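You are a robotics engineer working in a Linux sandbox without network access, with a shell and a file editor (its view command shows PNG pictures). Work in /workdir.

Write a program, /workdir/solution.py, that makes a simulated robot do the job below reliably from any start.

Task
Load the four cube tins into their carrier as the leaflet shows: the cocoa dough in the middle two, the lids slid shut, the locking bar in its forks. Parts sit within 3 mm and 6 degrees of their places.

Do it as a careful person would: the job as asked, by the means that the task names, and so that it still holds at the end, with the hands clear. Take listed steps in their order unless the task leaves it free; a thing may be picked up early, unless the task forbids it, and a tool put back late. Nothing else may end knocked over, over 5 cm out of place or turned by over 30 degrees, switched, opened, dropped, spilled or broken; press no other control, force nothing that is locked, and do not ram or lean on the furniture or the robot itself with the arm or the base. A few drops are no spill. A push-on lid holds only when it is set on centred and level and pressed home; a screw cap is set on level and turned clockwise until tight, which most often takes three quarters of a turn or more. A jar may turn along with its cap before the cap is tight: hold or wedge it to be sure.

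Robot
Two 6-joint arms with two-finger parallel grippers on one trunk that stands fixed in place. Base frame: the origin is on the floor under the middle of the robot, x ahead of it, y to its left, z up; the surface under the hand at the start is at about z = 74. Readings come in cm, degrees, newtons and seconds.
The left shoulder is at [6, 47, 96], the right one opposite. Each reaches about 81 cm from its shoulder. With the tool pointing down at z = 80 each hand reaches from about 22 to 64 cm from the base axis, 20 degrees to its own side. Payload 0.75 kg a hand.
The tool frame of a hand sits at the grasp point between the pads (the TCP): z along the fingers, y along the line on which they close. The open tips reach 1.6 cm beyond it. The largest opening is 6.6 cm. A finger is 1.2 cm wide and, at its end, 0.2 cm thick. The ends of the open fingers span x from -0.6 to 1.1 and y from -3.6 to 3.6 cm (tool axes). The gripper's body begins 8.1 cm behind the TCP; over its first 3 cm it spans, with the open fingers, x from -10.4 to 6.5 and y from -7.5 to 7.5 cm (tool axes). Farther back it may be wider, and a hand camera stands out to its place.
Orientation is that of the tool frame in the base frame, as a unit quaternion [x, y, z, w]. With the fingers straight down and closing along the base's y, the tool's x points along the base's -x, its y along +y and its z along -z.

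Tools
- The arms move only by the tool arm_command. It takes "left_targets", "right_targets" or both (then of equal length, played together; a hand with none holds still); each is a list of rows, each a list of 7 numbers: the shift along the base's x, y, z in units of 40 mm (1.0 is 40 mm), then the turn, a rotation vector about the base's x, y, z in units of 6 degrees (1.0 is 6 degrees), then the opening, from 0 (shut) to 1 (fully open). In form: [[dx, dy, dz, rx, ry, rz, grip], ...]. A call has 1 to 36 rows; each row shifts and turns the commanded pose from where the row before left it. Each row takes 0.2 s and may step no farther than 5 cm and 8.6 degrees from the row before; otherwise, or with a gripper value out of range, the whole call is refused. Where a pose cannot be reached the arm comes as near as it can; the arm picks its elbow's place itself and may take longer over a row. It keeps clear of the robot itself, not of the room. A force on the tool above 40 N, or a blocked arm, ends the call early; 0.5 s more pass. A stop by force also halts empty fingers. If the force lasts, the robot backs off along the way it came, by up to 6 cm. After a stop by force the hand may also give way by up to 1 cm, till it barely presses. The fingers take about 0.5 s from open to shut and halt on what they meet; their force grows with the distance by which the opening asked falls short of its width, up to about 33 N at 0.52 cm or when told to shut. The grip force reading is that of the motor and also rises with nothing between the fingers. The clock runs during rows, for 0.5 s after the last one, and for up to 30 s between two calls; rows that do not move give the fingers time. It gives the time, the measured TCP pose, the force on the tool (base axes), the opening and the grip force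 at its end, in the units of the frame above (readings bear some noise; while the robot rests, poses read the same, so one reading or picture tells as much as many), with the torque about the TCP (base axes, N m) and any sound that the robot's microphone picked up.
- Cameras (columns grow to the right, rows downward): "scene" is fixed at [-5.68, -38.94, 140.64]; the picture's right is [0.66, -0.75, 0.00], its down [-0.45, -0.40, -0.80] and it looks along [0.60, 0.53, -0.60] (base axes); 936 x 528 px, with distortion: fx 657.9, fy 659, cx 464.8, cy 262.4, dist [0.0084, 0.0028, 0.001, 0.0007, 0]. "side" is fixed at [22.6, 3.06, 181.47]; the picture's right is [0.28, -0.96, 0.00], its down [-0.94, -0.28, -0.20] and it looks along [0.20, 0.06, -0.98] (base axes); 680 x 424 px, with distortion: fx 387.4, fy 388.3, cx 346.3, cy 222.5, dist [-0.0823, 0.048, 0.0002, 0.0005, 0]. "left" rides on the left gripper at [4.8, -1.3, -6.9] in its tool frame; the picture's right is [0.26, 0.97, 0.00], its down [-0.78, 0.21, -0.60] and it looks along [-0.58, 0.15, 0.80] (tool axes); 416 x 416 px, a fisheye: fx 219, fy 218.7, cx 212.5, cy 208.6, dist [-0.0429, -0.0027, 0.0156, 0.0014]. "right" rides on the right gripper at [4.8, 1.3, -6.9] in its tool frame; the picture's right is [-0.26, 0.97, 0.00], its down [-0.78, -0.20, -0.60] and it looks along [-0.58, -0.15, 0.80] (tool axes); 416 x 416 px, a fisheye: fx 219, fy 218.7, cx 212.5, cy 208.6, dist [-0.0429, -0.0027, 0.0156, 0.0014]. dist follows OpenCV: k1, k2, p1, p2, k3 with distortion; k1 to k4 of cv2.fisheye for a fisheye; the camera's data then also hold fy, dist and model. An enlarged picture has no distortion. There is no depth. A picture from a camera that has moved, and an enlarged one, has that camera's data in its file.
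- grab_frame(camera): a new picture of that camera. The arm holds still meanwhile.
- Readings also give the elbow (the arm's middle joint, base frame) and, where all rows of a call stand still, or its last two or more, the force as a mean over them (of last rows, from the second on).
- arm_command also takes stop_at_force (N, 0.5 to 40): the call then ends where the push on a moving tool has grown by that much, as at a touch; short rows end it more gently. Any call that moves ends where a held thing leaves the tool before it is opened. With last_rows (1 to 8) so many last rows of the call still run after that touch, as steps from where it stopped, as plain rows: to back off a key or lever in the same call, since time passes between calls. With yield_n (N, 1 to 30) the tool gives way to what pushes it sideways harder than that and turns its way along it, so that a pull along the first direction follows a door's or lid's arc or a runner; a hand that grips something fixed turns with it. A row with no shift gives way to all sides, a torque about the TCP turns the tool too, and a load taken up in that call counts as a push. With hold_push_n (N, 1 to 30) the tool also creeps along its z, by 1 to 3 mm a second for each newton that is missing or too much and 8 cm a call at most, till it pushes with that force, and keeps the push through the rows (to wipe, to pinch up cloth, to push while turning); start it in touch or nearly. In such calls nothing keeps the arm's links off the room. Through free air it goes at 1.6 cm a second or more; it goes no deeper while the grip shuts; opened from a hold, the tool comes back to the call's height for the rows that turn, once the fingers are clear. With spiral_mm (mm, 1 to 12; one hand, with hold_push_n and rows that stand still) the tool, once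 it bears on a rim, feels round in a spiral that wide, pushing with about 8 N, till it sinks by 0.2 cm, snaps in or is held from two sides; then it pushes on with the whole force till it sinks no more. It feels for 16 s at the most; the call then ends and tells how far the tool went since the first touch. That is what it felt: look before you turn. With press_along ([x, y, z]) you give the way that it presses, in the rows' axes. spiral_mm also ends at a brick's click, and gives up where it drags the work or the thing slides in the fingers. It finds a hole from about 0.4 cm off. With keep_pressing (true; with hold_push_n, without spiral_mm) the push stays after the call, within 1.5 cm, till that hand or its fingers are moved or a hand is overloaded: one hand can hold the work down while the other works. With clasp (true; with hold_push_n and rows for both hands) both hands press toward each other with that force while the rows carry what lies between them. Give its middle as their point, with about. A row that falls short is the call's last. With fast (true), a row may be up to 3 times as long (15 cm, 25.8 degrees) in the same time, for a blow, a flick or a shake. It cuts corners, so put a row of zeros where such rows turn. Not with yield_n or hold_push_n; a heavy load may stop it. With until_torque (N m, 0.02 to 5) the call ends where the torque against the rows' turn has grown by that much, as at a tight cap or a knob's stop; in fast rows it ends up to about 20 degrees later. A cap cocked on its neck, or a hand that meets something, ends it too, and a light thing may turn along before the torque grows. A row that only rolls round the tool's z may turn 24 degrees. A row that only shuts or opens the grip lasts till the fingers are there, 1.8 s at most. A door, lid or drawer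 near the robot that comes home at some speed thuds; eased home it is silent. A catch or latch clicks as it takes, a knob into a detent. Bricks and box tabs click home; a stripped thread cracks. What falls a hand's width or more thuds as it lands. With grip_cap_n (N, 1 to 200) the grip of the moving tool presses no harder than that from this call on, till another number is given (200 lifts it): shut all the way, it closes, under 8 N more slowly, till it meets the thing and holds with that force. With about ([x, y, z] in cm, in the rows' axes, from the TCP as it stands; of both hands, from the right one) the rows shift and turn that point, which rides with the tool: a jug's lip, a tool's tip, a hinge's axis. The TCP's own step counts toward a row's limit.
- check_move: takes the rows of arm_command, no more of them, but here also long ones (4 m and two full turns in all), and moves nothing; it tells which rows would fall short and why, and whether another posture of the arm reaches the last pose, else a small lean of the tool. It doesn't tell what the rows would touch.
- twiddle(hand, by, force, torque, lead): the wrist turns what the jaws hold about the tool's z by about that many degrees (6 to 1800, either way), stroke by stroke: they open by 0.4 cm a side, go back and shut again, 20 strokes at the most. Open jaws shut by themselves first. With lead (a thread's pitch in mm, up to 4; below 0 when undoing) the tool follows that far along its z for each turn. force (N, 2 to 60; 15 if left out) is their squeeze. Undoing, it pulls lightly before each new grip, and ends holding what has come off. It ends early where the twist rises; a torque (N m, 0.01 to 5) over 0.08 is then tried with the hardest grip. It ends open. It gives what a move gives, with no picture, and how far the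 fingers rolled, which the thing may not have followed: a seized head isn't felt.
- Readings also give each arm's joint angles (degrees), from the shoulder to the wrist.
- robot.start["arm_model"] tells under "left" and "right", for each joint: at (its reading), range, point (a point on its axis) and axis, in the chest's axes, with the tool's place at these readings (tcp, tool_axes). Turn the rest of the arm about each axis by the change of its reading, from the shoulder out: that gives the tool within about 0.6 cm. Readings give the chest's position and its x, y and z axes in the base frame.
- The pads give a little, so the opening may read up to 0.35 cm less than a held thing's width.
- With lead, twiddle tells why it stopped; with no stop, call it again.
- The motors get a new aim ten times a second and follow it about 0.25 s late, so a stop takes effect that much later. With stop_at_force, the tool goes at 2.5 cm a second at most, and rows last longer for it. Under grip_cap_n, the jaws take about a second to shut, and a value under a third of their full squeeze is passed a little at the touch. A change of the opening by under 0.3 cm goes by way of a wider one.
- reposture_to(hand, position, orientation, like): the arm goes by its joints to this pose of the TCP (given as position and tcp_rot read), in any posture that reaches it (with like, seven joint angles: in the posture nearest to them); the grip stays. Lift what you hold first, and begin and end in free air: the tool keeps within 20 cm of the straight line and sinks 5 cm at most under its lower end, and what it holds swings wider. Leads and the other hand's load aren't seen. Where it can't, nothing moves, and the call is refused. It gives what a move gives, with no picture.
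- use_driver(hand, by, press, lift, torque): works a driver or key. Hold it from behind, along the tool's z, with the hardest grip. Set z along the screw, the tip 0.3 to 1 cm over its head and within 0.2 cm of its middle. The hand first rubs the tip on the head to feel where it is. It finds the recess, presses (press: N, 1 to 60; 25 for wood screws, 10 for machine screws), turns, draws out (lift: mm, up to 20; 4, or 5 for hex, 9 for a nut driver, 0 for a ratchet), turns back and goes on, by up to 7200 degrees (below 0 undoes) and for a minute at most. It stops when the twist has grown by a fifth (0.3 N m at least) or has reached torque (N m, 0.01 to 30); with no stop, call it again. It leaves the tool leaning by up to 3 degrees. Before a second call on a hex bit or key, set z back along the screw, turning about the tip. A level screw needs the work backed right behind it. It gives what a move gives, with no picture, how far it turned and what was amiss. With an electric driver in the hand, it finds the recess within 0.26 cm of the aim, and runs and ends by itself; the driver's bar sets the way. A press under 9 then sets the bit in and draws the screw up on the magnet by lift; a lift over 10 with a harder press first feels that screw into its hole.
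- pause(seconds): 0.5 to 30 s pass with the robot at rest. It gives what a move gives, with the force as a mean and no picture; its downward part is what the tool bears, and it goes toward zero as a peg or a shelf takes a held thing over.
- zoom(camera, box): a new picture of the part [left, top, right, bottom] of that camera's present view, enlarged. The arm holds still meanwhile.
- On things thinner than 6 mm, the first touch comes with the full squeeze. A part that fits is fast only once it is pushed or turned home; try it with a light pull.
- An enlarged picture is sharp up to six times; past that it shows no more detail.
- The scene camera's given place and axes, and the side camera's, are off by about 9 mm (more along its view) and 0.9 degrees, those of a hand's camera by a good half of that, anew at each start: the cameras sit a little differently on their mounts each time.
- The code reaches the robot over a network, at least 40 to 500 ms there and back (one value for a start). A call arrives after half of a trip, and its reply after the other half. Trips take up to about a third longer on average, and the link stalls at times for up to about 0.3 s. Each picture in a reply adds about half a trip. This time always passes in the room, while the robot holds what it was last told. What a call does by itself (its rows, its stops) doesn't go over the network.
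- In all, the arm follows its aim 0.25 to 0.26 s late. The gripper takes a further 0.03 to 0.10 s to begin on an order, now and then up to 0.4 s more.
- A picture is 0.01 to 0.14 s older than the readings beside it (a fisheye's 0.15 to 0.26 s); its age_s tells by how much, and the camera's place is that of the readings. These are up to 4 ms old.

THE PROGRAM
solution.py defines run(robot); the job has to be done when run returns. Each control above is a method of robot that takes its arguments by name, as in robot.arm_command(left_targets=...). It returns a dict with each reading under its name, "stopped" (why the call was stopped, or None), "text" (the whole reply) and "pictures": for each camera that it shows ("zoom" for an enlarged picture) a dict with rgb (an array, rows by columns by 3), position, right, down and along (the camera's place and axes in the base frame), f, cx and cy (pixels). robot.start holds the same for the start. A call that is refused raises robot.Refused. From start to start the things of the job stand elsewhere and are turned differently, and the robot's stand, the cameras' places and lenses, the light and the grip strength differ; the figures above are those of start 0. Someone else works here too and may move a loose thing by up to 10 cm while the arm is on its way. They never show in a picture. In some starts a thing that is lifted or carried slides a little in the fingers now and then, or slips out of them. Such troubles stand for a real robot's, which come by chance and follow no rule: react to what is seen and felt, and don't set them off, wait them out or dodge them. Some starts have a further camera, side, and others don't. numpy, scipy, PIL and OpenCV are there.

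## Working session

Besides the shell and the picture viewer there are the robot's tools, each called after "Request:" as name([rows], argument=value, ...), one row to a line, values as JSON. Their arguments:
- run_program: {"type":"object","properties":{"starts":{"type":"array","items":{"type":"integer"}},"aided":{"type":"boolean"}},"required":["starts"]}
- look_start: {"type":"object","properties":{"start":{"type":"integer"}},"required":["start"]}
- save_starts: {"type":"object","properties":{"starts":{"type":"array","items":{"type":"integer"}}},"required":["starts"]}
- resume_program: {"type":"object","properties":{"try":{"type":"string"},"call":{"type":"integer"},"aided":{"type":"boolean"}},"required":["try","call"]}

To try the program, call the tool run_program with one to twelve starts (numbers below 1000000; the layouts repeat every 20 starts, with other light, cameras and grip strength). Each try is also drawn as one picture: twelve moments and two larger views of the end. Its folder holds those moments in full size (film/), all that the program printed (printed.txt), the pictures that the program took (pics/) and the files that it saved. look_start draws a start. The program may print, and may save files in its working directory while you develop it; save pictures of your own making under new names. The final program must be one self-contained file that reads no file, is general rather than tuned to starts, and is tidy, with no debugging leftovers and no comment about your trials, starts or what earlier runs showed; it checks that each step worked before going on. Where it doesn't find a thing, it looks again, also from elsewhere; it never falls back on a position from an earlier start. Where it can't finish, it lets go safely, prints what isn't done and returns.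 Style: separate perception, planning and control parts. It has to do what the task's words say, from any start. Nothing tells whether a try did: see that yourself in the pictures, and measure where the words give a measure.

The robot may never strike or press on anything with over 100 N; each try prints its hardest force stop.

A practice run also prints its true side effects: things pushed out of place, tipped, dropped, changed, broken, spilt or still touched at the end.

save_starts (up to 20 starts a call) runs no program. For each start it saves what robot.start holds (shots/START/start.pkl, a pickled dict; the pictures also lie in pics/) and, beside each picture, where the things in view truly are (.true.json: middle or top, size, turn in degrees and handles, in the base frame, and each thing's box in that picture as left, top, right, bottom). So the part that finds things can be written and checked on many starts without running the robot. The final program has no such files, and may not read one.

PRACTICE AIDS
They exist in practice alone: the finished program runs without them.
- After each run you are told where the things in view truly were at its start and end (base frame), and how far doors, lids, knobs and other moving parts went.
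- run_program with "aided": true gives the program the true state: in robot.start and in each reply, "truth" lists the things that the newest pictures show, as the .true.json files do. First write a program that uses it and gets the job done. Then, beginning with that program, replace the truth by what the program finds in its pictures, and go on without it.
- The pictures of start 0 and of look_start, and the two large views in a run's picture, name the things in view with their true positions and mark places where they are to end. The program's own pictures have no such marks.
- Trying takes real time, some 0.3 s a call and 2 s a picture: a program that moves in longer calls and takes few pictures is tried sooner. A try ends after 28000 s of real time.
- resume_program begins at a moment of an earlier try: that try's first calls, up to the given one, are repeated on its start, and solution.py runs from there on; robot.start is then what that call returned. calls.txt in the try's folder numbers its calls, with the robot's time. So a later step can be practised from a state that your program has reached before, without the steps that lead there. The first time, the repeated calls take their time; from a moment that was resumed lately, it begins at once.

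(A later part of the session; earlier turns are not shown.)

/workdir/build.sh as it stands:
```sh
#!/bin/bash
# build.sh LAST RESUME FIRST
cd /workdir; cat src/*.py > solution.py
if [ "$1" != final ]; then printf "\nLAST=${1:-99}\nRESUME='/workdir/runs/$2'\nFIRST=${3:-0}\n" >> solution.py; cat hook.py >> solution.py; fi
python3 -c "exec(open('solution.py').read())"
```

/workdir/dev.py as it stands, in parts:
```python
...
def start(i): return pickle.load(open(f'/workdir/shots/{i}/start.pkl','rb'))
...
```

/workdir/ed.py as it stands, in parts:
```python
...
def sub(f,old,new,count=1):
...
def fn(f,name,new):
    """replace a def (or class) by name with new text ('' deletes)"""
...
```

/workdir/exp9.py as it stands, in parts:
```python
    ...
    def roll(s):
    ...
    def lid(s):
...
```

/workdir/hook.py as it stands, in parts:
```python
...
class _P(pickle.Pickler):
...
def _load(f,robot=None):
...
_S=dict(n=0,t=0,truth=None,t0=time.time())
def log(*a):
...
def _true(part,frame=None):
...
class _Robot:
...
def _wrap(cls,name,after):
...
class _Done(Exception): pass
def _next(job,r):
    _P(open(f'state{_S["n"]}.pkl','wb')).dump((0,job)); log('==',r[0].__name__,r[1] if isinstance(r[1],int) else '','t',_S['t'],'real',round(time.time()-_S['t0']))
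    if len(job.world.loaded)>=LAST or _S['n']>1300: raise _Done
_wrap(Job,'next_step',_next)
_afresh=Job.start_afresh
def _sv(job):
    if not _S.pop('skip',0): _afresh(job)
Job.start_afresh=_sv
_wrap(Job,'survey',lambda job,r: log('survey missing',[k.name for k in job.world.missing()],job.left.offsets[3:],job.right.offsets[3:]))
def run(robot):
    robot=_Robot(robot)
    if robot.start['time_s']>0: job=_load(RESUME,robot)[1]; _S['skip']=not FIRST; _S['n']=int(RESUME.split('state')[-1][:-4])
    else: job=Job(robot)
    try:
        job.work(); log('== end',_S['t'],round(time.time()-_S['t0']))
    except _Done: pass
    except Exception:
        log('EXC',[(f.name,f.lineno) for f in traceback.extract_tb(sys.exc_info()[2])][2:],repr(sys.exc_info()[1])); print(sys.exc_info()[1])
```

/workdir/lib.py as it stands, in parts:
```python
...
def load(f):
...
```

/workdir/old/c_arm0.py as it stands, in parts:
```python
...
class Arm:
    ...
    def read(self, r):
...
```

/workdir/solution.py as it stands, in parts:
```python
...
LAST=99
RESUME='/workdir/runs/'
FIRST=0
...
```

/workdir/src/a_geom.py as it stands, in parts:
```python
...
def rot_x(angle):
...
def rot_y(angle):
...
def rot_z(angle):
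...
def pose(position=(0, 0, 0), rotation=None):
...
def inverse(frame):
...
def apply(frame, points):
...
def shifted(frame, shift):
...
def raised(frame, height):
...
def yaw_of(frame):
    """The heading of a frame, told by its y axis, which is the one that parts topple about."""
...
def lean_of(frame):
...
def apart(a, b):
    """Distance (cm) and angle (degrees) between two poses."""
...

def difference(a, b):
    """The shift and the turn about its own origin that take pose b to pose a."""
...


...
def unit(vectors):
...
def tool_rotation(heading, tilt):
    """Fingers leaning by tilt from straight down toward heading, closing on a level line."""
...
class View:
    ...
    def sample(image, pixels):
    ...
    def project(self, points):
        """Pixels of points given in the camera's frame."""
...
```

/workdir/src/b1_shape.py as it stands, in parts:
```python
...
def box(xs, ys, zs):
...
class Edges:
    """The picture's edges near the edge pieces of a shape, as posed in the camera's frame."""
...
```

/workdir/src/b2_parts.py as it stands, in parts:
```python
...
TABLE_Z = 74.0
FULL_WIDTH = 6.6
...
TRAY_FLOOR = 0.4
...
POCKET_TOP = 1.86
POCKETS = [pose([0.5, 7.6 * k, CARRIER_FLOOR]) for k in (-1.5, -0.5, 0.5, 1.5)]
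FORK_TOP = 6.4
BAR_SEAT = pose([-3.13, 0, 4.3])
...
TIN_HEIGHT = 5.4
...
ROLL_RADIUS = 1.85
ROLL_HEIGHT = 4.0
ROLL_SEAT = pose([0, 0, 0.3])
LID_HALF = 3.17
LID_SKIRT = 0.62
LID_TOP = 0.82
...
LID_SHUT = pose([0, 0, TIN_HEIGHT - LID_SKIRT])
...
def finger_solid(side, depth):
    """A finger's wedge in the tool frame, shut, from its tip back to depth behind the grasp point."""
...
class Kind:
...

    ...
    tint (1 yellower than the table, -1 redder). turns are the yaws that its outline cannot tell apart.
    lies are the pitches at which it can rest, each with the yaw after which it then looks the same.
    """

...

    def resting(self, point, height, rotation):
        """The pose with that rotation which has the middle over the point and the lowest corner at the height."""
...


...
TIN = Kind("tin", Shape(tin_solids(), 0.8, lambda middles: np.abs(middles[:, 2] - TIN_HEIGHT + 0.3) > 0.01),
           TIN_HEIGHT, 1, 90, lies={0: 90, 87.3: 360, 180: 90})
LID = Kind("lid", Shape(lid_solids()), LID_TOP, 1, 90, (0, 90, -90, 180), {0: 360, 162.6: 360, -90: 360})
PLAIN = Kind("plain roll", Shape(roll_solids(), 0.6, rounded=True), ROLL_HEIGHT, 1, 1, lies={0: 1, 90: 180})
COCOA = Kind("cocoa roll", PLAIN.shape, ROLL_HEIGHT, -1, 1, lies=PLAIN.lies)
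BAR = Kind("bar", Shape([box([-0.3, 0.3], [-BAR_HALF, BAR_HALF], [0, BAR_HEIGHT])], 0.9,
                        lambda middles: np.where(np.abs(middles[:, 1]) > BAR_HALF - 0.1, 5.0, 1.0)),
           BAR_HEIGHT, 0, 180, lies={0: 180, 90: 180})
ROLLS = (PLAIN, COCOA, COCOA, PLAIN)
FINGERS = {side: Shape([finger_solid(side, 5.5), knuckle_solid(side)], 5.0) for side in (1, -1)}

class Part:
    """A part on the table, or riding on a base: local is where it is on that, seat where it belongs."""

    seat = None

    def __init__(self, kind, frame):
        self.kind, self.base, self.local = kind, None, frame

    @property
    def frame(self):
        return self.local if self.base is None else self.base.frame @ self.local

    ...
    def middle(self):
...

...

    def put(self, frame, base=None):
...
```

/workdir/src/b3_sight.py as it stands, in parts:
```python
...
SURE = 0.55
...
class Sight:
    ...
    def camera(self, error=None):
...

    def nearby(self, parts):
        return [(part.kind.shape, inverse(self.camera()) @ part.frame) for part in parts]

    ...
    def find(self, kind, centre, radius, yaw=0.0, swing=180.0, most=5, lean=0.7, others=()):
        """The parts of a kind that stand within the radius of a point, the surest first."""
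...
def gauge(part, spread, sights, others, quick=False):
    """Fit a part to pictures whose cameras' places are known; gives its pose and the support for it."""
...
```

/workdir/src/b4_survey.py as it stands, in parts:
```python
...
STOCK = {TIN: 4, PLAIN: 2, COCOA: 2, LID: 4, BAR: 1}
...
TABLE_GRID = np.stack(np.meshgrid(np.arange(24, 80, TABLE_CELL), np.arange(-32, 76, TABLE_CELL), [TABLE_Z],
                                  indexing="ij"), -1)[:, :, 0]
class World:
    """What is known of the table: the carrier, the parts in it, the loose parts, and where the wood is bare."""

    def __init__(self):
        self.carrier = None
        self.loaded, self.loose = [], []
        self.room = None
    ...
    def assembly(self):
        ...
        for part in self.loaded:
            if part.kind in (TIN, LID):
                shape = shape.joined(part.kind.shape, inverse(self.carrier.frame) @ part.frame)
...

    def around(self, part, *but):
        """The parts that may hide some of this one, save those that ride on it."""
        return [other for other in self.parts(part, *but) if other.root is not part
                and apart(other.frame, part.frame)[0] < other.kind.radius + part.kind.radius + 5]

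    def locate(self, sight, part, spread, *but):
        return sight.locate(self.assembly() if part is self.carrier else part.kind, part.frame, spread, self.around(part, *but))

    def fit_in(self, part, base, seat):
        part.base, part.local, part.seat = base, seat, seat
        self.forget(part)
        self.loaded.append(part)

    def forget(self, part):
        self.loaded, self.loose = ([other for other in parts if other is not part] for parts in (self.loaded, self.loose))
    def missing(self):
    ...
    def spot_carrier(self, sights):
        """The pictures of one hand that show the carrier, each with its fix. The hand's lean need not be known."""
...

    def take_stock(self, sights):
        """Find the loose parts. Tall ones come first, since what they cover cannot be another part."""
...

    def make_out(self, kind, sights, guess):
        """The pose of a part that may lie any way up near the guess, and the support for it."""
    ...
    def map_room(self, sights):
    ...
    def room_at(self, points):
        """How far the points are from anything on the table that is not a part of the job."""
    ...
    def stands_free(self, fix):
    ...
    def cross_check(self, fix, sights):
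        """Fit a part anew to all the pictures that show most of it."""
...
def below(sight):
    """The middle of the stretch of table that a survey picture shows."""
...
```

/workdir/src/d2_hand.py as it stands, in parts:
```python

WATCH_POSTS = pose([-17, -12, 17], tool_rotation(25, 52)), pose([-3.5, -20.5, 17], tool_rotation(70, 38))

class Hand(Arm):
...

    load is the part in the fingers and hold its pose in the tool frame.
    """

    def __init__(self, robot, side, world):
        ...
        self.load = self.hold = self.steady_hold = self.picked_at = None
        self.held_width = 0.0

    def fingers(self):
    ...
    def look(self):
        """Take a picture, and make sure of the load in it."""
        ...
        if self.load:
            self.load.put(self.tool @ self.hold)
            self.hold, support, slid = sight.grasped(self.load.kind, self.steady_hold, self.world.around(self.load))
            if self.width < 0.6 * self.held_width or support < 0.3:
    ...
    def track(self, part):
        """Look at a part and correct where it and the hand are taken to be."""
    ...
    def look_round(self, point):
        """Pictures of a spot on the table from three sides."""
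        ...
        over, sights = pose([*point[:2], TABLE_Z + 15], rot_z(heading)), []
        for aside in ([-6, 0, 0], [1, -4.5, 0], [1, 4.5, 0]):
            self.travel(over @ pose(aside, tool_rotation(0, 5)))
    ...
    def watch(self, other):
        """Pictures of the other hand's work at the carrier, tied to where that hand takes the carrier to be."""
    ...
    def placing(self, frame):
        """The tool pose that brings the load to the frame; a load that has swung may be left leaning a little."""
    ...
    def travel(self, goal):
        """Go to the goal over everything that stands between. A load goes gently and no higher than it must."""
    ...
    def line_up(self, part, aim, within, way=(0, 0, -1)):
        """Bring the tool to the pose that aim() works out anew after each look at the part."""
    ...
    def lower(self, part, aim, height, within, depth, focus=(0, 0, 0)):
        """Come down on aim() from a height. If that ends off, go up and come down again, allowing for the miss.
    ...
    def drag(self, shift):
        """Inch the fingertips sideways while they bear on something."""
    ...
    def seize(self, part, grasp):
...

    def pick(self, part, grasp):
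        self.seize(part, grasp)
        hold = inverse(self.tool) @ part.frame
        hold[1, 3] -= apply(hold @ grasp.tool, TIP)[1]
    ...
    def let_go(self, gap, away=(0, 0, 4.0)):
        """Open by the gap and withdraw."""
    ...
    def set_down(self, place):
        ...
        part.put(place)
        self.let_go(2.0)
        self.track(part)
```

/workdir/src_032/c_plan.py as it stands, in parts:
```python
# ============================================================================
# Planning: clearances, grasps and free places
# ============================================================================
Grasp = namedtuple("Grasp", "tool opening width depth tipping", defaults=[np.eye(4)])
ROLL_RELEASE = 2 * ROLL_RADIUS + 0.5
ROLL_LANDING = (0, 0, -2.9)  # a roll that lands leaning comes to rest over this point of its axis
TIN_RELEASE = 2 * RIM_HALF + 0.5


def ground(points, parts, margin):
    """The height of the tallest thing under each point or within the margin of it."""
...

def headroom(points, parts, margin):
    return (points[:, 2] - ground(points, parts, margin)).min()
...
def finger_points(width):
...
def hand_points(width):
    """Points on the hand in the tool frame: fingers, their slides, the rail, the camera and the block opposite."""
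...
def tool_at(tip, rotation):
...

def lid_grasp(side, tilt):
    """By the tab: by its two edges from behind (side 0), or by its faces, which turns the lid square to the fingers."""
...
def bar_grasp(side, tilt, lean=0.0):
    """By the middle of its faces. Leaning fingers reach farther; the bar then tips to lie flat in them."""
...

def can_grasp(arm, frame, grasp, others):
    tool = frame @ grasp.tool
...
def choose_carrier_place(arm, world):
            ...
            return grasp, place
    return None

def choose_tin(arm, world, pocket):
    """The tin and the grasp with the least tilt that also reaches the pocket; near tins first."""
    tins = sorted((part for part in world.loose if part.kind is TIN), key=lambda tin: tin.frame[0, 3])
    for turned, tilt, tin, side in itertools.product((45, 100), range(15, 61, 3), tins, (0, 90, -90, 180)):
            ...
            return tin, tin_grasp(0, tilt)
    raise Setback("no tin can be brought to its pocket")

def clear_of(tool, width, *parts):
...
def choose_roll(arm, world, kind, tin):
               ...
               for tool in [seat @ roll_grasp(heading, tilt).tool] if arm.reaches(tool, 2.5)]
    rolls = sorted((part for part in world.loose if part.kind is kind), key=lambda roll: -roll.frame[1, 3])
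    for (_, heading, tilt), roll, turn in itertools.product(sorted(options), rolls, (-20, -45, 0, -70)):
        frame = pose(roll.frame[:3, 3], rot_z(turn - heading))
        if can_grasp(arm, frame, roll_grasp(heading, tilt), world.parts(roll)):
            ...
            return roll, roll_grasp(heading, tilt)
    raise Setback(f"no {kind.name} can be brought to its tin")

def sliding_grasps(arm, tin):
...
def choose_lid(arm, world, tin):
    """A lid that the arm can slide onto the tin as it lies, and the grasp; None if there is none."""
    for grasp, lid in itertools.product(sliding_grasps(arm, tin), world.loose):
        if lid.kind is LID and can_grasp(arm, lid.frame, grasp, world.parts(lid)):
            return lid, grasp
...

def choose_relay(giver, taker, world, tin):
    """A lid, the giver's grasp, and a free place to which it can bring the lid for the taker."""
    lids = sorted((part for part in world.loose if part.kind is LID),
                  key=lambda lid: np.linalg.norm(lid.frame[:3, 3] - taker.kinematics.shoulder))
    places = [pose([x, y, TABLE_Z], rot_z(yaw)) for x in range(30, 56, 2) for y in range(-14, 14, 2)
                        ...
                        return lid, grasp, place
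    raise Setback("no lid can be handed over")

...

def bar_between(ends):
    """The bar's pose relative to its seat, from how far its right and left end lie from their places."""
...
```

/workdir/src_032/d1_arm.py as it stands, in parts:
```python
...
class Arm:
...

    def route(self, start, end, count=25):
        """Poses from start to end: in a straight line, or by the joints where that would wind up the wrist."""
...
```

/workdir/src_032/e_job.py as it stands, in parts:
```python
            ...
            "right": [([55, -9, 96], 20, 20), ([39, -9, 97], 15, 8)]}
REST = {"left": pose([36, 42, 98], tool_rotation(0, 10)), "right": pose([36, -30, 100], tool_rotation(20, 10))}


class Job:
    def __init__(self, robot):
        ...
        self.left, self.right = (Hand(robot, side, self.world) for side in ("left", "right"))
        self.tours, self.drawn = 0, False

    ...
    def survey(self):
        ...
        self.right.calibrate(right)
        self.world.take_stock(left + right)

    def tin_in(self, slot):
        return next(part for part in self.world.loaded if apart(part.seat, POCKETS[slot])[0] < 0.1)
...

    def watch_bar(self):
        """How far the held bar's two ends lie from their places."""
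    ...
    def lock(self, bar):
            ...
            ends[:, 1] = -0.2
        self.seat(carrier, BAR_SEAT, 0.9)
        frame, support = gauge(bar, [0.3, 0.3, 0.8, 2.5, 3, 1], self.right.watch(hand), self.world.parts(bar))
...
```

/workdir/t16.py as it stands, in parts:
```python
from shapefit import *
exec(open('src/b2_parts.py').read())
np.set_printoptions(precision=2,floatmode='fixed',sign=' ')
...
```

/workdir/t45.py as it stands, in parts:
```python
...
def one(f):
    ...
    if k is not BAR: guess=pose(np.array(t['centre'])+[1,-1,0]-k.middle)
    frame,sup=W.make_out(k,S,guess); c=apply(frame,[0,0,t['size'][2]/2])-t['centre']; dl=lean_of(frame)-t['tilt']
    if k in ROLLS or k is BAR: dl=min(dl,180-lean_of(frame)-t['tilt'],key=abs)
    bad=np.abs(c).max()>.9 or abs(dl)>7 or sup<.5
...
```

View /workdir/pics/a.png

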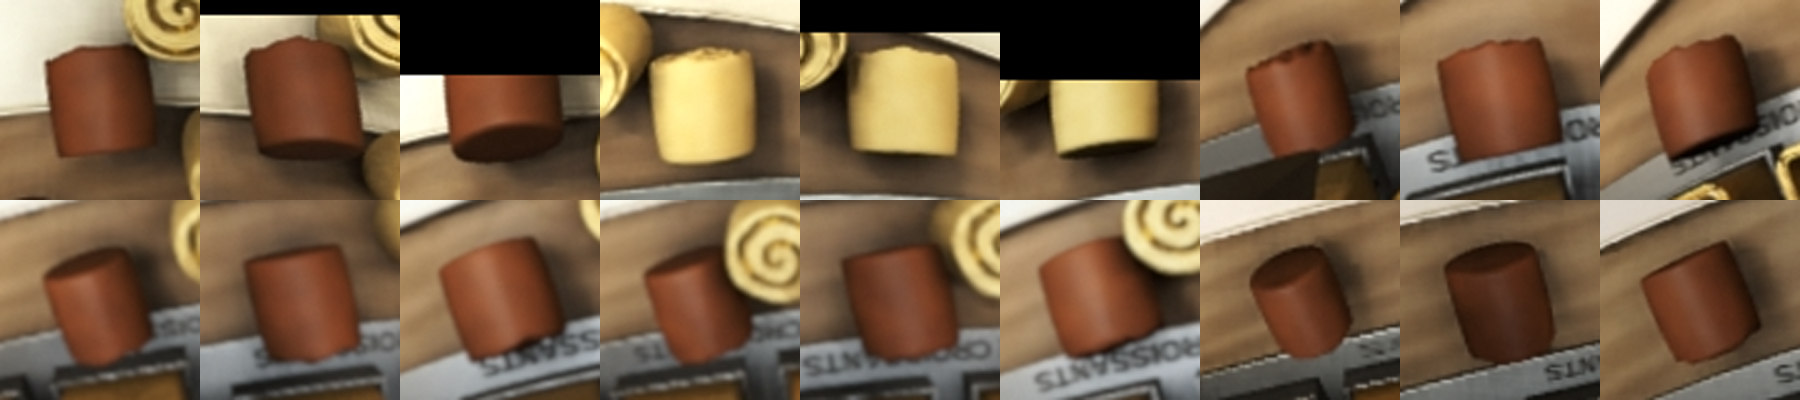

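```bash
cd /workdir && python3 - <<'E'
from ed import *
# ---- parts
sub('b2_parts','{0: 360, 162.6: 360, -90: 360}','{0: 360, -90: 360, 162.6: 360}')
sub('b2_parts','lies={0: 1, 90: 180})\nCOCOA','lies={0: 30, 90: 180, 180: 30})\nCOCOA')
sub('b2_parts','lies are the pitches at which it can rest, each with','lies are the pitches at which it can rest, from upright on, each with')
sub('b2_parts','''    """A part on the table, or riding on a base: local is where it is on that, seat where it belongs."""

    seat = None

    def __init__(self, kind, frame):
        self.kind, self.base, self.local = kind, None, frame
''','''    """A part on the table, or riding on a base: local is where it is on that, seat where it belongs.

    It is sound while it is known to stand level on the table, or right in its seat.
    """

    def __init__(self, kind, frame, sound=True):
        self.kind, self.local, self.sound = kind, frame, sound
        self.base = self.seat = None
''')
sub('b2_parts','''    def resting(self, point''','''    def pitch_of(self, frame):
        """The way of resting that is nearest to the pose."""
        return max(self.lies, key=lambda pitch: rot_y(pitch)[2] @ frame[2, :3])

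    def resting(self, point''')
sub('b2_parts','''FINGERS = {''','''SEAT_SPREADS = {TIN: [0.4, 0.4, 0.6, 4, 4, 2], LID: [0.6, 0.2, 0.3, 2, 3, 2], BAR: [0.3, 0.3, 0.8, 2.5, 3, 1],
                **dict.fromkeys(ROLLS, [0.45, 0.45, 0.03, 0.1, 0.1, 0.01])}
TIN_PLAY = [0.1, 0.1, 0.02, 0.1, 0.1, 1.0]
FINGERS = {''')
# ---- sight
sub('b3_sight','''    def nearby(self, parts):''','''    def has_spiral(self, frame):
        """Whether the picture shows the ridges of a roll's top round the frame's origin."""
        disc = [rot_z(angle) @ [radius, 0, 0] for angle in range(0, 360, 20) for radius in np.linspace(0.2, 1.0, 9)]
        pixels = self.view.project(apply(inverse(self.camera()) @ frame, disc))
        return self.view.sample(self.view.tones, pixels[None])[0].std(0).max() > 0.09

    def nearby(self, parts):''')
s=open('src/b3_sight.py').read()+'''

def make_out(kind, points, yaw, sights, others):
    """The pose of a part that may lie any way up at one of the points, and the support for it."""
    def evidence(result):
        frame, support = result
        if kind in ROLLS and kind.pitch_of(frame) == 90 and sights[-1].has_spiral(pose(apply(frame, kind.middle) + kind.middle)):
            support *= 0.7
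        edges = [Edges(sight.view, kind.shape, inverse(sight.camera()) @ frame, 3, sight.screens + sight.nearby(others))
                 for sight in sights]
        return max(0.0, support - 0.2) * sum(found.evidence() for found in edges)

    if kind is BAR:
        turns = [rot_z(yaw) @ rot_x(rise) @ rot_y(pitch) for pitch in kind.lies for rise in (-9, 0, 9)]
        spread = np.array([0.8, 1.5, 0.5, 5, 0.5, 4])
    else:
        turns = [rot_z(turn) @ rot_y(pitch) for pitch, period in kind.lies.items() for turn in range(0, period, 30)]
        spread = np.array([1.2, 1.2, 0.4, 12, 12, 15])
    starts = [kind.resting(point, height, turn) for point in points for turn in turns
              for height in {TABLE_Z + TRAY_FLOOR, *(ground(point[None], others, margin)[0] for margin in (0, 2.5))}]
    rough = sorted((gauge(Part(kind, start), spread, sights, others, True) for start in starts), key=evidence)
    frame, support = max((gauge(Part(kind, frame), 0.4 * spread, sights, others) for frame, _ in rough[-8:]), key=evidence)
    if kind in ROLLS:
        ends = [frame, frame @ pose([0, 0, ROLL_HEIGHT], rot_x(180))]
        sight, end = max(itertools.product(sights, (0, 1)),
                         key=lambda view: unit(apply(inverse(ends[view[1]]), view[0].camera()[:3, 3]) - 2 * kind.middle)[2])
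        frame = ends[end if sight.has_spiral(ends[end] @ pose([0, 0, ROLL_HEIGHT])) else 1 - end]
    return frame, support
'''
open('src/b3_sight.py','w').write(s)
# ---- world
fn('b4_survey','make_out','''
    def add_stray(self, guess, sights):
        """Make out a part near the guess in close pictures, and take it into the stock."""
        kind, yaw = guess.kind, yaw_of(guess.frame)
        if kind is BAR:
            points = guess.middle + box([-2, 0, 2], [-3, -1.5, 0, 1.5, 3], [0]) @ rot_z(yaw).T
        else:
            points = [guess.middle] + [blot for blot in self.blots(kind, sights) if abreast(blot, guess.middle) < 5][:2]
        frame, support = make_out(kind, points, yaw, sights, self.around(guess))
        part, pitch = Part(kind, frame, False), kind.pitch_of(frame)
        level = kind.resting(part.middle, TABLE_Z + TRAY_FLOOR / 2 * (kind in ROLLS), rot_z(yaw_of(frame)) @ rot_y(pitch))
        if abs(level[2, 3] - frame[2, 3]) < 0.7 and apart(level, frame)[1] < (1.8 if kind is BAR else 5):
            part = Part(kind, level, pitch == 0)
        if support > 0.5 and all(abreast(part.middle, other.middle) > 2.5 for other in self.parts() if other.kind is kind):
            self.loose.append(part)
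''')
sub('a_geom','''def difference(a, b):''','''def abreast(a, b):
    """The distance between two points as seen from above."""
    return np.hypot(a[0] - b[0], a[1] - b[1])


def difference(a, b):''')
sub('b4_survey','''    """What is known of the table: the carrier, the parts in it, the loose parts, and where the wood is bare."""
''','''    """What is known of the table: the carrier, the parts in it, the loose parts, and where the wood is bare.

    gone holds the last known poses of parts that are no longer seen there.
    """
''')
sub('b4_survey','self.loaded, self.loose = [], []','self.loaded, self.loose, self.gone = [], [], []')
sub('b4_survey','if part.kind in (TIN, LID):','if part.kind in (TIN, LID) and part.sound:')
fn('b4_survey','around','''
    def around(self, part, *but):
        """The parts that may hide some of this one, save those that count as one with it."""
        return [other for other in self.parts(part, *but) if not (other.root is part and other.sound)
                and abreast(other.middle, part.middle) < other.kind.radius + part.kind.radius + 5]

    def spare(self, kind):
        """The loose parts of a kind that may be taken next: one that has fallen comes first, as it may be in the way."""
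        parts = [part for part in self.loose if part.kind is kind]
        return [part for part in parts if not part.sound] or parts
''')
fn('b4_survey','fit_in','''
    def fit_in(self, part, base, seat):
        part.base, part.local, part.seat, part.sound = base, seat, seat, False
        self.loose.remove(part)
        self.loaded.append(part)
''')
fn('b4_survey','forget','''
    def take_out(self, part):
        part.put(part.frame)
        self.loaded.remove(part)
        self.loose.append(part)

    def measure(self, part, spread, sights):
        """How far a part that has been put in lies from its seat, in the seat's axes; None if it is not seen."""
        frame, support = gauge(part, spread, sights, self.around(part))
        if support < 0.5:
            return None
        part.put(frame, part.base)
        return difference(part.local, part.seat)
''')
fn('b4_survey','take_stock','''
    def find_upright(self, sights):
        """Find the loose parts that stand upright. Tall ones come first, since what they cover cannot be another part."""
        self.loose = []
        for kind in self.missing():
            rivals = []
            for sight in sights:
                rivals += sight.find(kind, below(sight) + [0, 0, TRAY_FLOOR * (kind in ROLLS)], 20, 0, 180,
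                                     STOCK[kind] + 1, 0.3, self.parts())
            if kind is BAR:
                self.map_room(sights)
                rivals = [self.cross_check(fix, sights) for fix in rivals if fix.support > 0.8 * SURE and self.stands_free(fix)]
            for fix in sorted(rivals, key=lambda fix: -fix.support * (0.5 + fix.shown)):
                alone = all(apart(fix.frame, part.frame)[0] > 3 for part in self.loose + self.loaded)
                if fix.support > SURE and fix.shown > 0.6 and alone and kind in self.missing():
                    self.loose.append(Part(kind, fix.frame))

    def take_stock(self, sights):
        """Keep the loose parts that still stand where they stood. For the others, give guesses worth a closer look."""
        def among(part, parts):
            return part.sound and any(other.sound and other.kind is part.kind and abreast(part.middle, other.middle) < 2.5
                                      for other in parts)

        former = self.loose + self.gone
        self.find_upright(sights)
        new = [part for part in self.loose if former and not among(part, former)]
        self.loose = [part for part in self.loose if part not in new]
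        self.gone = [part for part in former if part.kind in self.missing() and not among(part, self.loose)]
        blots = [Part(kind, pose(blot)) for kind in self.missing() if kind.tint for blot in self.blots(kind, sights)[:2]]
        return new + blots[:1] + self.gone + blots[1:]
''')
# ---- planning
g=open('src/c_plan.py').read(); a=g.index('def ground('); b=g.index('def headroom(')
open('src/c_plan.py','w').write(g[:a]+g[b:])
open('src/b2_parts.py','a').write('''
    def blocks(self):
        """A level frame, and the corners in it of boxes that hold the part's solids."""
        frame = self.frame
        if frame[2, 2] > 0.9995:
            return frame, *self.kind.shape.bounds.transpose(1, 0, 2)
        level = pose(frame[:3, 3], rot_z(yaw_of(frame)))
        corners = apply(inverse(level) @ frame, self.kind.shape.corners)
        return level, corners.min(0)[None], corners.max(0)[None]


def ground(points, parts, margin):
    """The height of the tallest thing under each point or within the margin of it."""
    height = np.full(len(points), TABLE_Z)
    for part in parts:
        frame, low, high = part.blocks()
        local = apply(inverse(frame), points)[:, None, :2]
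        over = ((local > low[:, :2] - margin) & (local < high[:, :2] + margin)).all(2)
        height = np.maximum(height, (over * (high[:, 2] + frame[2, 3])).max(1))
    return height
''')
sub('c_plan','sorted((part for part in world.loose if part.kind is TIN), key','sorted(world.spare(TIN), key')
sub('c_plan','sorted((part for part in world.loose if part.kind is kind), key','sorted(world.spare(kind), key')
sub('c_plan','''rolls, (-20, -45, 0, -70)):
        frame = pose(roll.frame[:3, 3], rot_z(turn - heading))''','''rolls, (-20, -45, 0, -70, 20, -95)):
        frame = roll.frame @ pose(rotation=rot_z(turn - heading - yaw_of(roll.frame)))''')
sub('c_plan','''    raise Setback("no tin can be brought to its pocket")''','''    return None''')
sub('c_plan','''    raise Setback(f"no {kind.name} can be brought to its tin")''','''    return None''')
sub('c_plan','''world.loose):
        if lid.kind is LID and can_grasp''','''world.spare(LID)):
        if can_grasp''')
sub('c_plan','''    """A lid that the arm can slide onto the tin as it lies, and the grasp; None if there is none."""''','''    """A lid that the arm can slide onto the tin as it lies, and the grasp."""''')
sub('c_plan','''# Planning: clearances, grasps and free places''','''# Planning: clearances, grasps and free places. A choice is None where nothing will do.''')
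E
```

```text
(no output)
```

```bash
cd /workdir && python3 - <<'E'
from ed import *
sub('c_plan','''def can_grasp(arm''','''def round_grasps(kind):
    """Grasps from all round, for a part that lies any way up."""
    for side, tilt in itertools.product((0, 180), range(-180, 180, 8)):
        rotation = tool_rotation(side, tilt)
        along = rotation[:, 2]
        if kind in ROLLS:
            for turn in range(0, 180, 45):
                yield Grasp(pose(rotation=rot_z(turn)) @ tool_at(kind.middle + 0.3 * along, rotation), 5.2, 2 * ROLL_RADIUS, 2.6)
        elif kind is TIN:
            tool = tool_at(kind.middle + along * (2.0 - 2.7 / np.abs(along).max()), rotation)
            for turn in (0, 90):
                yield Grasp(pose(rotation=rot_z(turn)) @ tool, FULL_WIDTH, 5.7, 2.4)
        else:
            deepest = apply(tool_at(np.zeros(3), rotation), finger_points(0))[:, 2].max()
            for skirt in (-3.05, 3.05) if along[2] > 0.45 else ():
                yield Grasp(tool_at([-0.5, skirt, LID_SKIRT - deepest], rotation), 2.8, 0.5, 1.4)
            rotation = rot_x(90) @ rotation
            if along[0] < -0.7:
                yield Grasp(tool_at([LID_HALF - 1.7, 0, LID_TOP - 0.1], rotation), 3.2, 0.24, 2.2)


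def can_grasp(arm''')
sub('c_plan','''def choose_relay(giver, taker, world, tin):
    """A lid, the giver's grasp, and a free place to which it can bring the lid for the taker."""
    lids = sorted((part for part in world.loose if part.kind is LID),
                  key=lambda lid''','''def turning_ways(arm, kind, frame, pitch, others):
    """The grasps that bring a part from the frame to the pitch, each with the pitch at which to let go; the easiest first."""
    ways = []
    for grasp in round_grasps(kind):
        tilt = 180 - lean_of(frame @ grasp.tool)
        if tilt < 56 and abs((frame @ grasp.tool)[2, 1]) < 0.35 and can_grasp(arm, frame, grasp, others):
            for lean in range(-72, 73, 12) if kind is LID and pitch == 0 else range(-24, 25, 8):
                tool = kind.resting(np.zeros(3), TABLE_Z, rot_y(pitch + lean)) @ grasp.tool
                if lean_of(tool) > 126 and headroom(apply(tool, hand_points(grasp.opening)), [], 0) > 0.25:
                    ways.append((np.linalg.norm([tilt, 180 - lean_of(tool), 1.3 * lean, 60 * tool[2, 1]]), grasp, pitch + lean))
    return [way[1:] for way in sorted(ways, key=lambda way: way[0])]


def free_spots(arm, world, part):
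    """Points of the table within the arm's easy reach that have room round them, the roomiest and nearest first."""
    spots = TABLE_GRID[::5, ::5].reshape(-1, 3)
    spots = spots[np.abs(np.linalg.norm((spots - arm.kinematics.shoulder)[:, :2], axis=1) - 43) < 13]
    spots = spots[np.argsort(np.linalg.norm(spots - part.middle, axis=1))]
    return np.vstack([spots[(world.room_at(spots) > gap - 1) & (ground(spots, world.parts(part), gap) <= TABLE_Z)][:40:4]
                      for gap in (8, 6.5, 5)])


def choose_turn(hands, world, part):
    """The hand, the grasp and the pose to let go in, for a part that cannot be used as it lies.

    It is turned as near to upright as will go in one step; failing that, it is moved to where it can be turned.
    """
    kind, others, spots = part.kind, world.parts(part), free_spots(hands[0], world, part)
    pitches = list(kind.lies)
    *better, present = pitches[:pitches.index(kind.pitch_of(part.frame)) + 1]
    spins = range(0, 360, max(kind.period, 45)) if present == 180 else [0]
    for pitch, hand, spin in itertools.product([*better, present], hands, spins):
        frame = part.frame @ pose(rotation=rot_z(spin))
        ways = turning_ways(hand, kind, frame, pitch, others)[:12]
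        for (grasp, release), spot, yaw in itertools.product(ways, spots, range(0, 360, 30)):
            place = kind.resting(spot, TABLE_Z, rot_z(yaw) @ rot_y(release))
            if hand.faces(place @ grasp.tool) and can_grasp(hand, place, grasp, others):
                if pitch == 0 or pitch in better or turning_ways(hands[0], kind, place, better[-1], others):
                    part.put(frame)
                    return hand, grasp, place
    return None


def choose_parking(hand, world):
    """Where the load can be put back: where it came from, else in a free place."""
    part, grasp = hand.load, Grasp(inverse(hand.hold), hand.width + 1, hand.width, 0)
    places = (part.kind.resting(spot, TABLE_Z, rot_z(turn) @ hand.picked_at[:3, :3])
              for spot in free_spots(hand, world, part) for turn in (0, 20, -20, 40, 60))
    for place in itertools.chain([hand.picked_at], (place for place in places if is_free(world, part, place, 1.0))):
        if can_grasp(hand, raised(place, 0.4), grasp, world.parts(part)):
            return place
    return hand.picked_at


def choose_relay(giver, taker, world, tin):
    """A lid, the giver's grasp, and a free place to which it can bring the lid for the taker."""
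    lids = sorted(world.spare(LID), key=lambda lid''')
sub('c_plan','''    raise Setback("no lid can be handed over")''','''    return None''')
sub('c_plan','''def bar_between(ends):''','''def lies_in(part, seat):
    """Whether a part is so far into its seat that it need not be lifted again."""
    bounds = {TIN: [0.5, 0.5, 0.4], LID: [4.5, 0.6, 0.4], BAR: [0.6, 1.0, 0.6]}.get(part.kind, [1.5, 1.5, 1.5])
    return (np.abs(apply(inverse(seat), part.middle) - part.kind.middle) < bounds).all()


def sits_right(kind, miss):
    """Whether a measured miss is within the job's bounds, with room for the measuring's error."""
    across, up, turn = {TIN: (0.3, 0.25, 4), LID: (0.2, 0.25, 4), BAR: (0.45, 0.45, 4)}.get(kind, (0.19, 0.3, 4))
    return np.linalg.norm(miss[:2]) < across and miss[2] < up and np.linalg.norm(miss[3:]) < turn


def bar_between(ends):''')
sub('c_plan','''def lid_grasp(side''','''def fingertips_on(point, rotation):
    """The tool pose in which the shut fingers bear on the point with their lowest edge."""
    return pose(point - rotation @ finger_solid(1, 0)[1], rotation)


def lid_grasp(side''')
# ---- arm / hand
sub('d1_arm','''    def route(self''','''    def faces(self, goal):
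        """Whether the hand's camera is on the shoulder's side in that pose, as when the wrist is not twisted."""
        return goal[:3, 1] @ unit(np.cross([0, 0, 1], goal[:3, 3] - self.kinematics.shoulder)) > 0.8

    def route(self''')
sub('d2_hand','''            self.load.put(self.tool @ self.hold)
''','''            self.load.put(self.tool @ self.hold)
''')
sub('d2_hand','([-6, 0, 0], [1, -4.5, 0], [1, 4.5, 0])','([-6, 0, 0], [1, -7, 0], [1, 7, 0])')
sub('d2_hand','''    def pick(self, part, grasp):
''','''    def pick(self, part, grasp):
        part.sound, self.way_out = False, []
''')
sub('d2_hand','''        self.held_width = 0.0
''','''        self.held_width, self.way_out = 0.0, []
''')
sub('d2_hand','''    load is the part in the fingers and hold its pose in the tool frame.
''','''    load is the part in the fingers and hold its pose in the tool frame; way_out leads it out of where it is engaged.
''')
fn('d2_hand','slide','''
    def slide(self, part, grasp, shift, lift=0.0):
        """Draw a part along by the shift, a pose in its own frame."""
        self.seize(part, grasp)
        place = part.frame @ shift
        self.move(raised(place @ inverse(part.frame) @ self.tool, lift), pace=0.3, learn=0)
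        part.put(place, part.base)
        self.let_go(1.5, (0, 0, 6.0))
''')
sub('d2_hand','''        self.let_go(2.0)
        self.track(part)
''','''        self.let_go(2.0)

    def withdraw(self):
        """Put back what the hand holds, and bring it clear."""
        self.settle()
        if self.load:
            self.look()
            while self.way_out:
                self.move(self.way_out.pop(), pace=0.4, learn=0)
            self.set_down(choose_parking(self, self.world))
        if self.opening < self.width - 0.1:
            self.grip(self.width + 0.8)
        self.move(raised(self.tool, max(0, TABLE_Z + 14 - self.tool[2, 3])), pace=1.5)
        self.travel(REST[self.side])
        self.grip(FULL_WIDTH)
''')
sub('d2_hand','''WATCH_POSTS =''','''REST = {"left": pose([36, 42, 98], tool_rotation(0, 10)), "right": pose([36, -30, 100], tool_rotation(20, 10))}
WATCH_POSTS =''')
# ---- job
sub('e_job','''REST = {"left": pose([36, 42, 98], tool_rotation(0, 10)), "right": pose([36, -30, 100], tool_rotation(20, 10))}
''','''ORDER = (TIN,) * 4 + ROLLS + (LID,) * 4 + (BAR,)
PATIENCE = 12  # steps and setbacks in a row that bring no further part in
''')
sub('e_job','self.tours, self.drawn = 0, False','self.tours, self.drawn, self.surveyed = 0, False, False')
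sub('e_job','''        self.world.take_stock(left + right)
''','''        guesses = self.world.take_stock(left + right)
        if len(self.world.loaded) < len(ORDER):
            kind, base, seat = self.next_seat()
            guesses.append(Part(kind, base.frame @ seat))
        for guess in guesses:
            if guess.kind in self.world.missing():
                hand = self.left if abreast(guess.middle, self.left.kinematics.shoulder) < 66 or guess.middle[1] > 0 else self.right
                self.world.add_stray(guess, hand.look_round(guess.middle))
                hand.travel(REST[hand.side])
        self.world.map_room(left + right)

    def start_afresh(self):
        self.right.withdraw()
        self.left.withdraw()
        self.survey()
        if self.world.missing():
            self.survey()
        self.surveyed = True

    def next_seat(self):
        """The kind of part that goes in next, what it goes onto, and where on that."""
        done = len(self.world.loaded)
        kind = ORDER[done]
        if kind in (TIN, BAR):
            return kind, self.world.carrier, POCKETS[done] if kind is TIN else BAR_SEAT
        return kind, self.world.loaded[done % 4], LID_SHUT if kind is LID else ROLL_SEAT
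''')
s=open('src/e_job.py').read(); a=s.index('    def tin_in'); b=s.index('    def watch_bar')
s=s[:a]+'''    def seat(self, gap, away=(0, 0, 4.0)):
        self.world.fit_in(self.left.load, *self.next_seat()[1:])
        self.left.let_go(gap, away)

    def load_tin(self, tin, grasp):
        hand, (_, carrier, pocket) = self.left, self.next_seat()
        hand.pick(tin, grasp)
        hand.lower(carrier, lambda: clear_of(hand.placing(carrier.frame @ pocket), TIN_RELEASE, carrier),
                   POCKET_TOP + 0.3, 0.25, 0.45)
        self.seat(0.8)

    def load_roll(self, roll, grasp):
        hand, tin = self.left, self.next_seat()[1]
        hand.pick(roll, grasp)
        hand.lower(tin, lambda: clear_of(hand.placing(tin.frame @ ROLL_SEAT), ROLL_RELEASE, tin),
                   TIN_HEIGHT - 0.7, 0.12, 0.6, ROLL_LANDING)
        self.seat(0.55, OVER_ROLL)

    def close_tin(self, lid, grasp):
        hand, tin = self.left, self.next_seat()[1]

        def slid(back, up=0.0):
            return hand.placing(tin.frame @ pose([-back, 0, up]) @ LID_SHUT)

        hand.pick(lid, grasp)
        hand.line_up(tin, lambda: slid(6.0, 0.8), 0.14, (1, 0, -1))
        hand.way_out = [slid(6.0)]
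        for back, up in ((5.2, -0.05), (4.0, -0.05), (1.5, 0), (-0.25, 0)):
            hand.move(slid(back, up), pace=0.4, learn=0)
            hand.track(tin)
        if not lies_in(lid, tin.frame @ LID_SHUT):
            raise Setback("the lid does not run on its tin's rim")
        self.seat(2.0)

    def inspect(self, part):
        """How far a part that has been put in lies from its seat; None if it is not seen there."""
        sights = self.right.watch(self.left) if part.kind is BAR else [self.left.track(part)]
        if part.kind in ROLLS:
            part.base.local = part.base.seat
            self.world.measure(part.base, TIN_PLAY, sights)
        return self.world.measure(part, SEAT_SPREADS[part.kind], sights)

    def prove(self, part):
        """Look whether the part that went in last sits right, and mend it if not."""
        post = self.left.eased(tool_at(part.middle + [-1, 0, 8], tool_rotation(-15, 28)))
        if part.kind is not BAR and apart(self.left.tool, post)[0] > 7:
            self.left.travel(post)
        for attempt in range(6):
            miss = self.inspect(part)
            log("CONFIRM", part.kind.name, miss)
            if miss is None:
                break
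            if sits_right(part.kind, miss / (1 + 0.08 * attempt)):
                part.local, part.sound = part.seat, True
                return
            if part.kind in ROLLS:
                self.centre_roll(part)
            elif part.kind is LID and miss[2] < 0.25:
                self.left.slide(part, sliding_grasps(self.left, part.base)[0], pose([0.3 - miss[0], 0, 0]))
            else:
                break
        self.world.take_out(part)
        raise Setback(f"the {part.kind.name} does not sit right")

    def centre_roll(self, roll):
        """Draw a roll to the middle of its tin with the shut fingertips on the trailing side of its top."""
        hand, tin = self.left, roll.base
        spot = np.r_[0.6 * unit(roll.local[:2, 3]), ROLL_HEIGHT]

        def touch(height):
            return raised(fingertips_on(apply(roll.frame, spot), rotation), height)

        rotation = hand.eased(tool_at(roll.middle + [1.5, 0, 2], tool_rotation(-30, 15)))[:3, :3]
        hand.grip(0)
        hand.line_up(roll, lambda: touch(1.3), 0.25)
        hand.move(touch(-0.3), pace=0.3, learn=0)
        for _ in range(5):
            miss = self.inspect(roll)
            log("  drag", miss)
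            if miss is None or np.linalg.norm(miss[:2]) < 0.08:
                break
            hand.drag(-0.8 * tin.frame[:3, :2] @ miss[:2])
        hand.move(raised(hand.tool, 2.5), shifted(hand.tool, OVER_ROLL), pace=2.6)

    def relay_lid(self, hand, lid, grasp, place):
        self.left.travel(REST["left"])
        hand.pick(lid, grasp)
        hand.set_down(place)
        hand.track(lid)
        lid.sound = True
        hand.travel(REST[hand.side])

    def turn_over(self, part, hand, grasp, place):
        hand.pick(part, grasp)
        hand.set_down(place)
        self.surveyed = False

    def draw_carrier(self, grasp, place):
        carrier = self.world.carrier
        self.left.slide(carrier, grasp, inverse(carrier.frame) @ place, 0.2)
        self.drawn, self.surveyed = True, False

    def fetch_bar(self, bar):
        """Bring the bar out from behind the carrier while that is still empty."""
        hand, carrier = self.left, self.world.carrier
        tilt, lean = choose_bar_grasp(hand, self.world, bar)
        choose_bar_place(hand, self.world, bar, tilt)
        hand.pick(bar, bar_grasp(-90, tilt, lean))
        hand.travel(carrier.frame @ pose([-2, 5, FORK_TOP + 3]) @ inverse(hand.hold))
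        for _, fix in self.world.spot_carrier([hand.look()]):
            carrier.put(fix.frame)
        hand.set_down(choose_bar_place(hand, self.world, bar, tilt))
        hand.track(bar)
        bar.sound, self.surveyed = True, False

'''+s[b:]
a=s.index('        self.seat(carrier, BAR_SEAT, 0.9)')
s=s[:a]+'''        self.seat(0.9)

    def preparation(self):
        """The step, if any, that has to come while the carrier is empty."""
        if not self.drawn and (choice := choose_carrier_place(self.left, self.world)):
            return self.draw_carrier, *choice
        for bar in self.world.spare(BAR):
            if BAR.pitch_of(bar.frame) == 0 and not (bar.sound and bar_waits_well(self.left, self.world, bar, bar.frame)):
                return self.fetch_bar, bar
        return None

    def next_step(self):
        """What to do next: a method and its arguments."""
        hand, world = self.left, self.world
        if not self.surveyed:
            return (self.start_afresh,)
        if world.loaded and not world.loaded[-1].sound:
            return self.prove, world.loaded[-1]
        if not world.loaded and (step := self.preparation()):
            return step
        kind, base, seat = self.next_seat()
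        for part in world.spare(kind):
            if lies_in(part, base.frame @ seat):
                return world.fit_in, part, base, seat
            if kind is BAR:
                return self.lock, part
        if kind is TIN and (choice := choose_tin(hand, world, base.frame @ seat)):
            return self.load_tin, *choice
        if kind in ROLLS and (choice := choose_roll(hand, world, kind, base)):
            return self.load_roll, *choice
        if kind is LID and (choice := choose_lid(hand, world, base)):
            return self.close_tin, *choice
        for giver in (self.right, hand):
            if kind is LID and (choice := choose_relay(giver, hand, world, base)):
                return self.relay_lid, giver, *choice
        for part in world.spare(kind):
            if choice := choose_turn((hand, self.right), world, part):
                return self.turn_over, part, *choice
        raise Setback(f"there is no {kind.name} that the hands can take")

    def work(self):
        """Take step after step till all parts sit right; gives how many do."""
        done = idle = 0
        while done < len(ORDER) and idle < PATIENCE:
            try:
                step, *arguments = self.next_step()
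                step(*arguments)
            except Setback as setback:
                log("SETBACK", setback)
                print(f"Setback: {setback}.")
                self.surveyed = False
            sound = sum(part.sound for part in self.world.loaded)
            done, idle = sound, 0 if sound > done else idle + 1
        return done

    def stand_down(self):
        """Leave the hands empty and clear; a load that cannot be put back is given up."""
        for hand in (self.right, self.left):
            for attempt in range(4):
                try:
                    hand.withdraw()
                    break
                except Setback as setback:
                    print(f"Setback: {setback}.")
                    hand.load = hand.load if attempt < 2 else None


def run(robot):
    job = Job(robot)
    try:
        done = job.work()
    finally:
        job.stand_down()
    if done < len(ORDER):
        print("Not done. Still to go in:", ", ".join(kind.name for kind in ORDER[done:]))
    else:
        print("Done: the tins are filled, shut and locked in their carrier.")
'''
open('src/e_job.py','w').write(s)
sub('c_plan','TIN_RELEASE = ','OVER_ROLL = (0.7, -0.7, 6.0)  # from a roll\'s top to where the camera sees into the tin\nTIN_RELEASE = ')
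sub('b4_survey','''        return [part for part in parts if not part.sound] or parts
''','''        return [part for part in parts if not part.sound] or parts

    def upright(self, kind):
        return [part for part in self.spare(kind) if kind.pitch_of(part.frame) == 0]
''')
sub('c_plan','world.spare(','world.upright(',0)
sub('b4_survey','''        part.base, part.local, part.seat, part.sound = base, seat, seat, False
''','''        along = apply(inverse(base.frame @ seat), part.middle)[0] * (part.kind is LID)
        part.base, part.local, part.seat, part.sound = base, shifted(seat, [along, 0, 0]), seat, False
''')
# ---- harness
h=open('hook.py').read(); a=h.index('def _next(job,r)')
h=h[:a]+'''def _next(job,r):
    if r[0].__name__!='prove': _P(open(f'state{_S["n"]}.pkl','wb')).dump((0,job)); log('==',r[0].__name__,len(job.world.loaded),'t',_S['t'],'real',round(time.time()-_S['t0']))
    if (len(job.world.loaded)>=LAST and r[0].__name__!='prove') or _S['n']>2500: raise _Done
    if r[0].__name__=='turn_over': log('TURN',r[2].side,'lean %.0f -> %.0f tilt %.0f -> %.0f'%(lean_of(r[1].frame),lean_of(r[4]),180-lean_of(r[1].frame@r[3].tool),180-lean_of(r[4]@r[3].tool)),r[4][:2,3])
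_wrap(Job,'next_step',_next)
_wrap(Job,'survey',lambda job,r: log('survey missing',[k.name for k in job.world.missing()]))
_make_out=make_out
def make_out(kind,*a):
    r=_make_out(kind,*a); p=Part(kind,r[0]); t=_true(p)
    log('STRAY',kind.name,p.middle,'lean %.0f sup %.2f'%(lean_of(r[0]),r[1]),*(('true',t['centre'],t['tilt']) if t else ())); return r
import random
def _inject(h,row):
    def cut(rows):
        del h._send
        k=min(row,len(rows)-1); R=[[*map(float,r),0.0] for r in rows[:k]]+[[*map(float,r),min(1,(h.width+1.2)/6.6)] for r in (list(rows[k:k+1])+[np.zeros(6)]*3)[:3]]
        h._read(h.robot.arm_command(**{h.side+'_targets':R})); raise Setback('injected drop')
    h._send=cut
def _picked(h,r,part,grasp):
    rng=_S.setdefault('rng',random.Random(str(h.robot.start['left_position'])))
    if rng.random()<INJECT.get(part.kind.name.split()[-1],0) and _S.get('drops',0)<INJECT['most'] and _S.get('lastdrop')!=len(h.world.loaded):
        _S['drops']=_S.get('drops',0)+1; _S['lastdrop']=len(h.world.loaded); _inject(h,rng.randint(*INJECT['rows']))
_wrap(Hand,'pick',_picked)
def run(robot):
    robot=_Robot(robot)
    if robot.start['time_s']>0: job=_load(RESUME,robot)[1]; job.surveyed&=not FIRST; _S['n']=int(RESUME.split('state')[-1][:-4])
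    else: job=Job(robot)
    try:
        done=job.work(); job.stand_down(); log('== end',done,_S['t'],round(time.time()-_S['t0']))
    except _Done: pass
    except Exception:
        log('EXC',[(f.name,f.lineno) for f in traceback.extract_tb(sys.exc_info()[2])][2:],repr(sys.exc_info()[1])); print(sys.exc_info()[1])
print=lambda *a,_p=print,**k: _p(*a,**k) if k else None
'''
open('hook.py','w').write(h)
b=open('build.sh').read().replace('FIRST=${3:-0}\\n','FIRST=${3:-0}\\nINJECT=dict(${INJ:-most=0})\\n'); open('build.sh','w').write(b)
sub('t45.py','frame,sup=W.make_out(k,S,guess);','R=[]; import lib; lib.make_out=lambda *a: (R.append(make_out(*a)),R[0])[1]; W.add_stray(Part(k,guess),S); frame,sup=R[0];')
sub('t45.py','if k in ROLLS or k is BAR:','if k is BAR:')
E
./build.sh 99 && export OMP_NUM_THREADS=1 OPENBLAS_NUM_THREADS=1 && python3 t45.py 033 034
```

```text
033_start12/drop177 cocoa roll 105 -7 [ 0.11  0.31  0.33] 0.69 2
033_start9/drop156 cocoa roll 0 14 [-0.04 -0.26 -0.86] 0.56 1
034_start9/drop70 tin 88 -1 [ 1.00 -1.00  0.03] 0.00 0
49 bad 3 [[ 0.54  0.64  0.70  0.80  0.86]
 [-5.68 -1.02  0.57  2.07  4.00]
 [ 1.48  1.60  3.27  6.37 14.90]]
```

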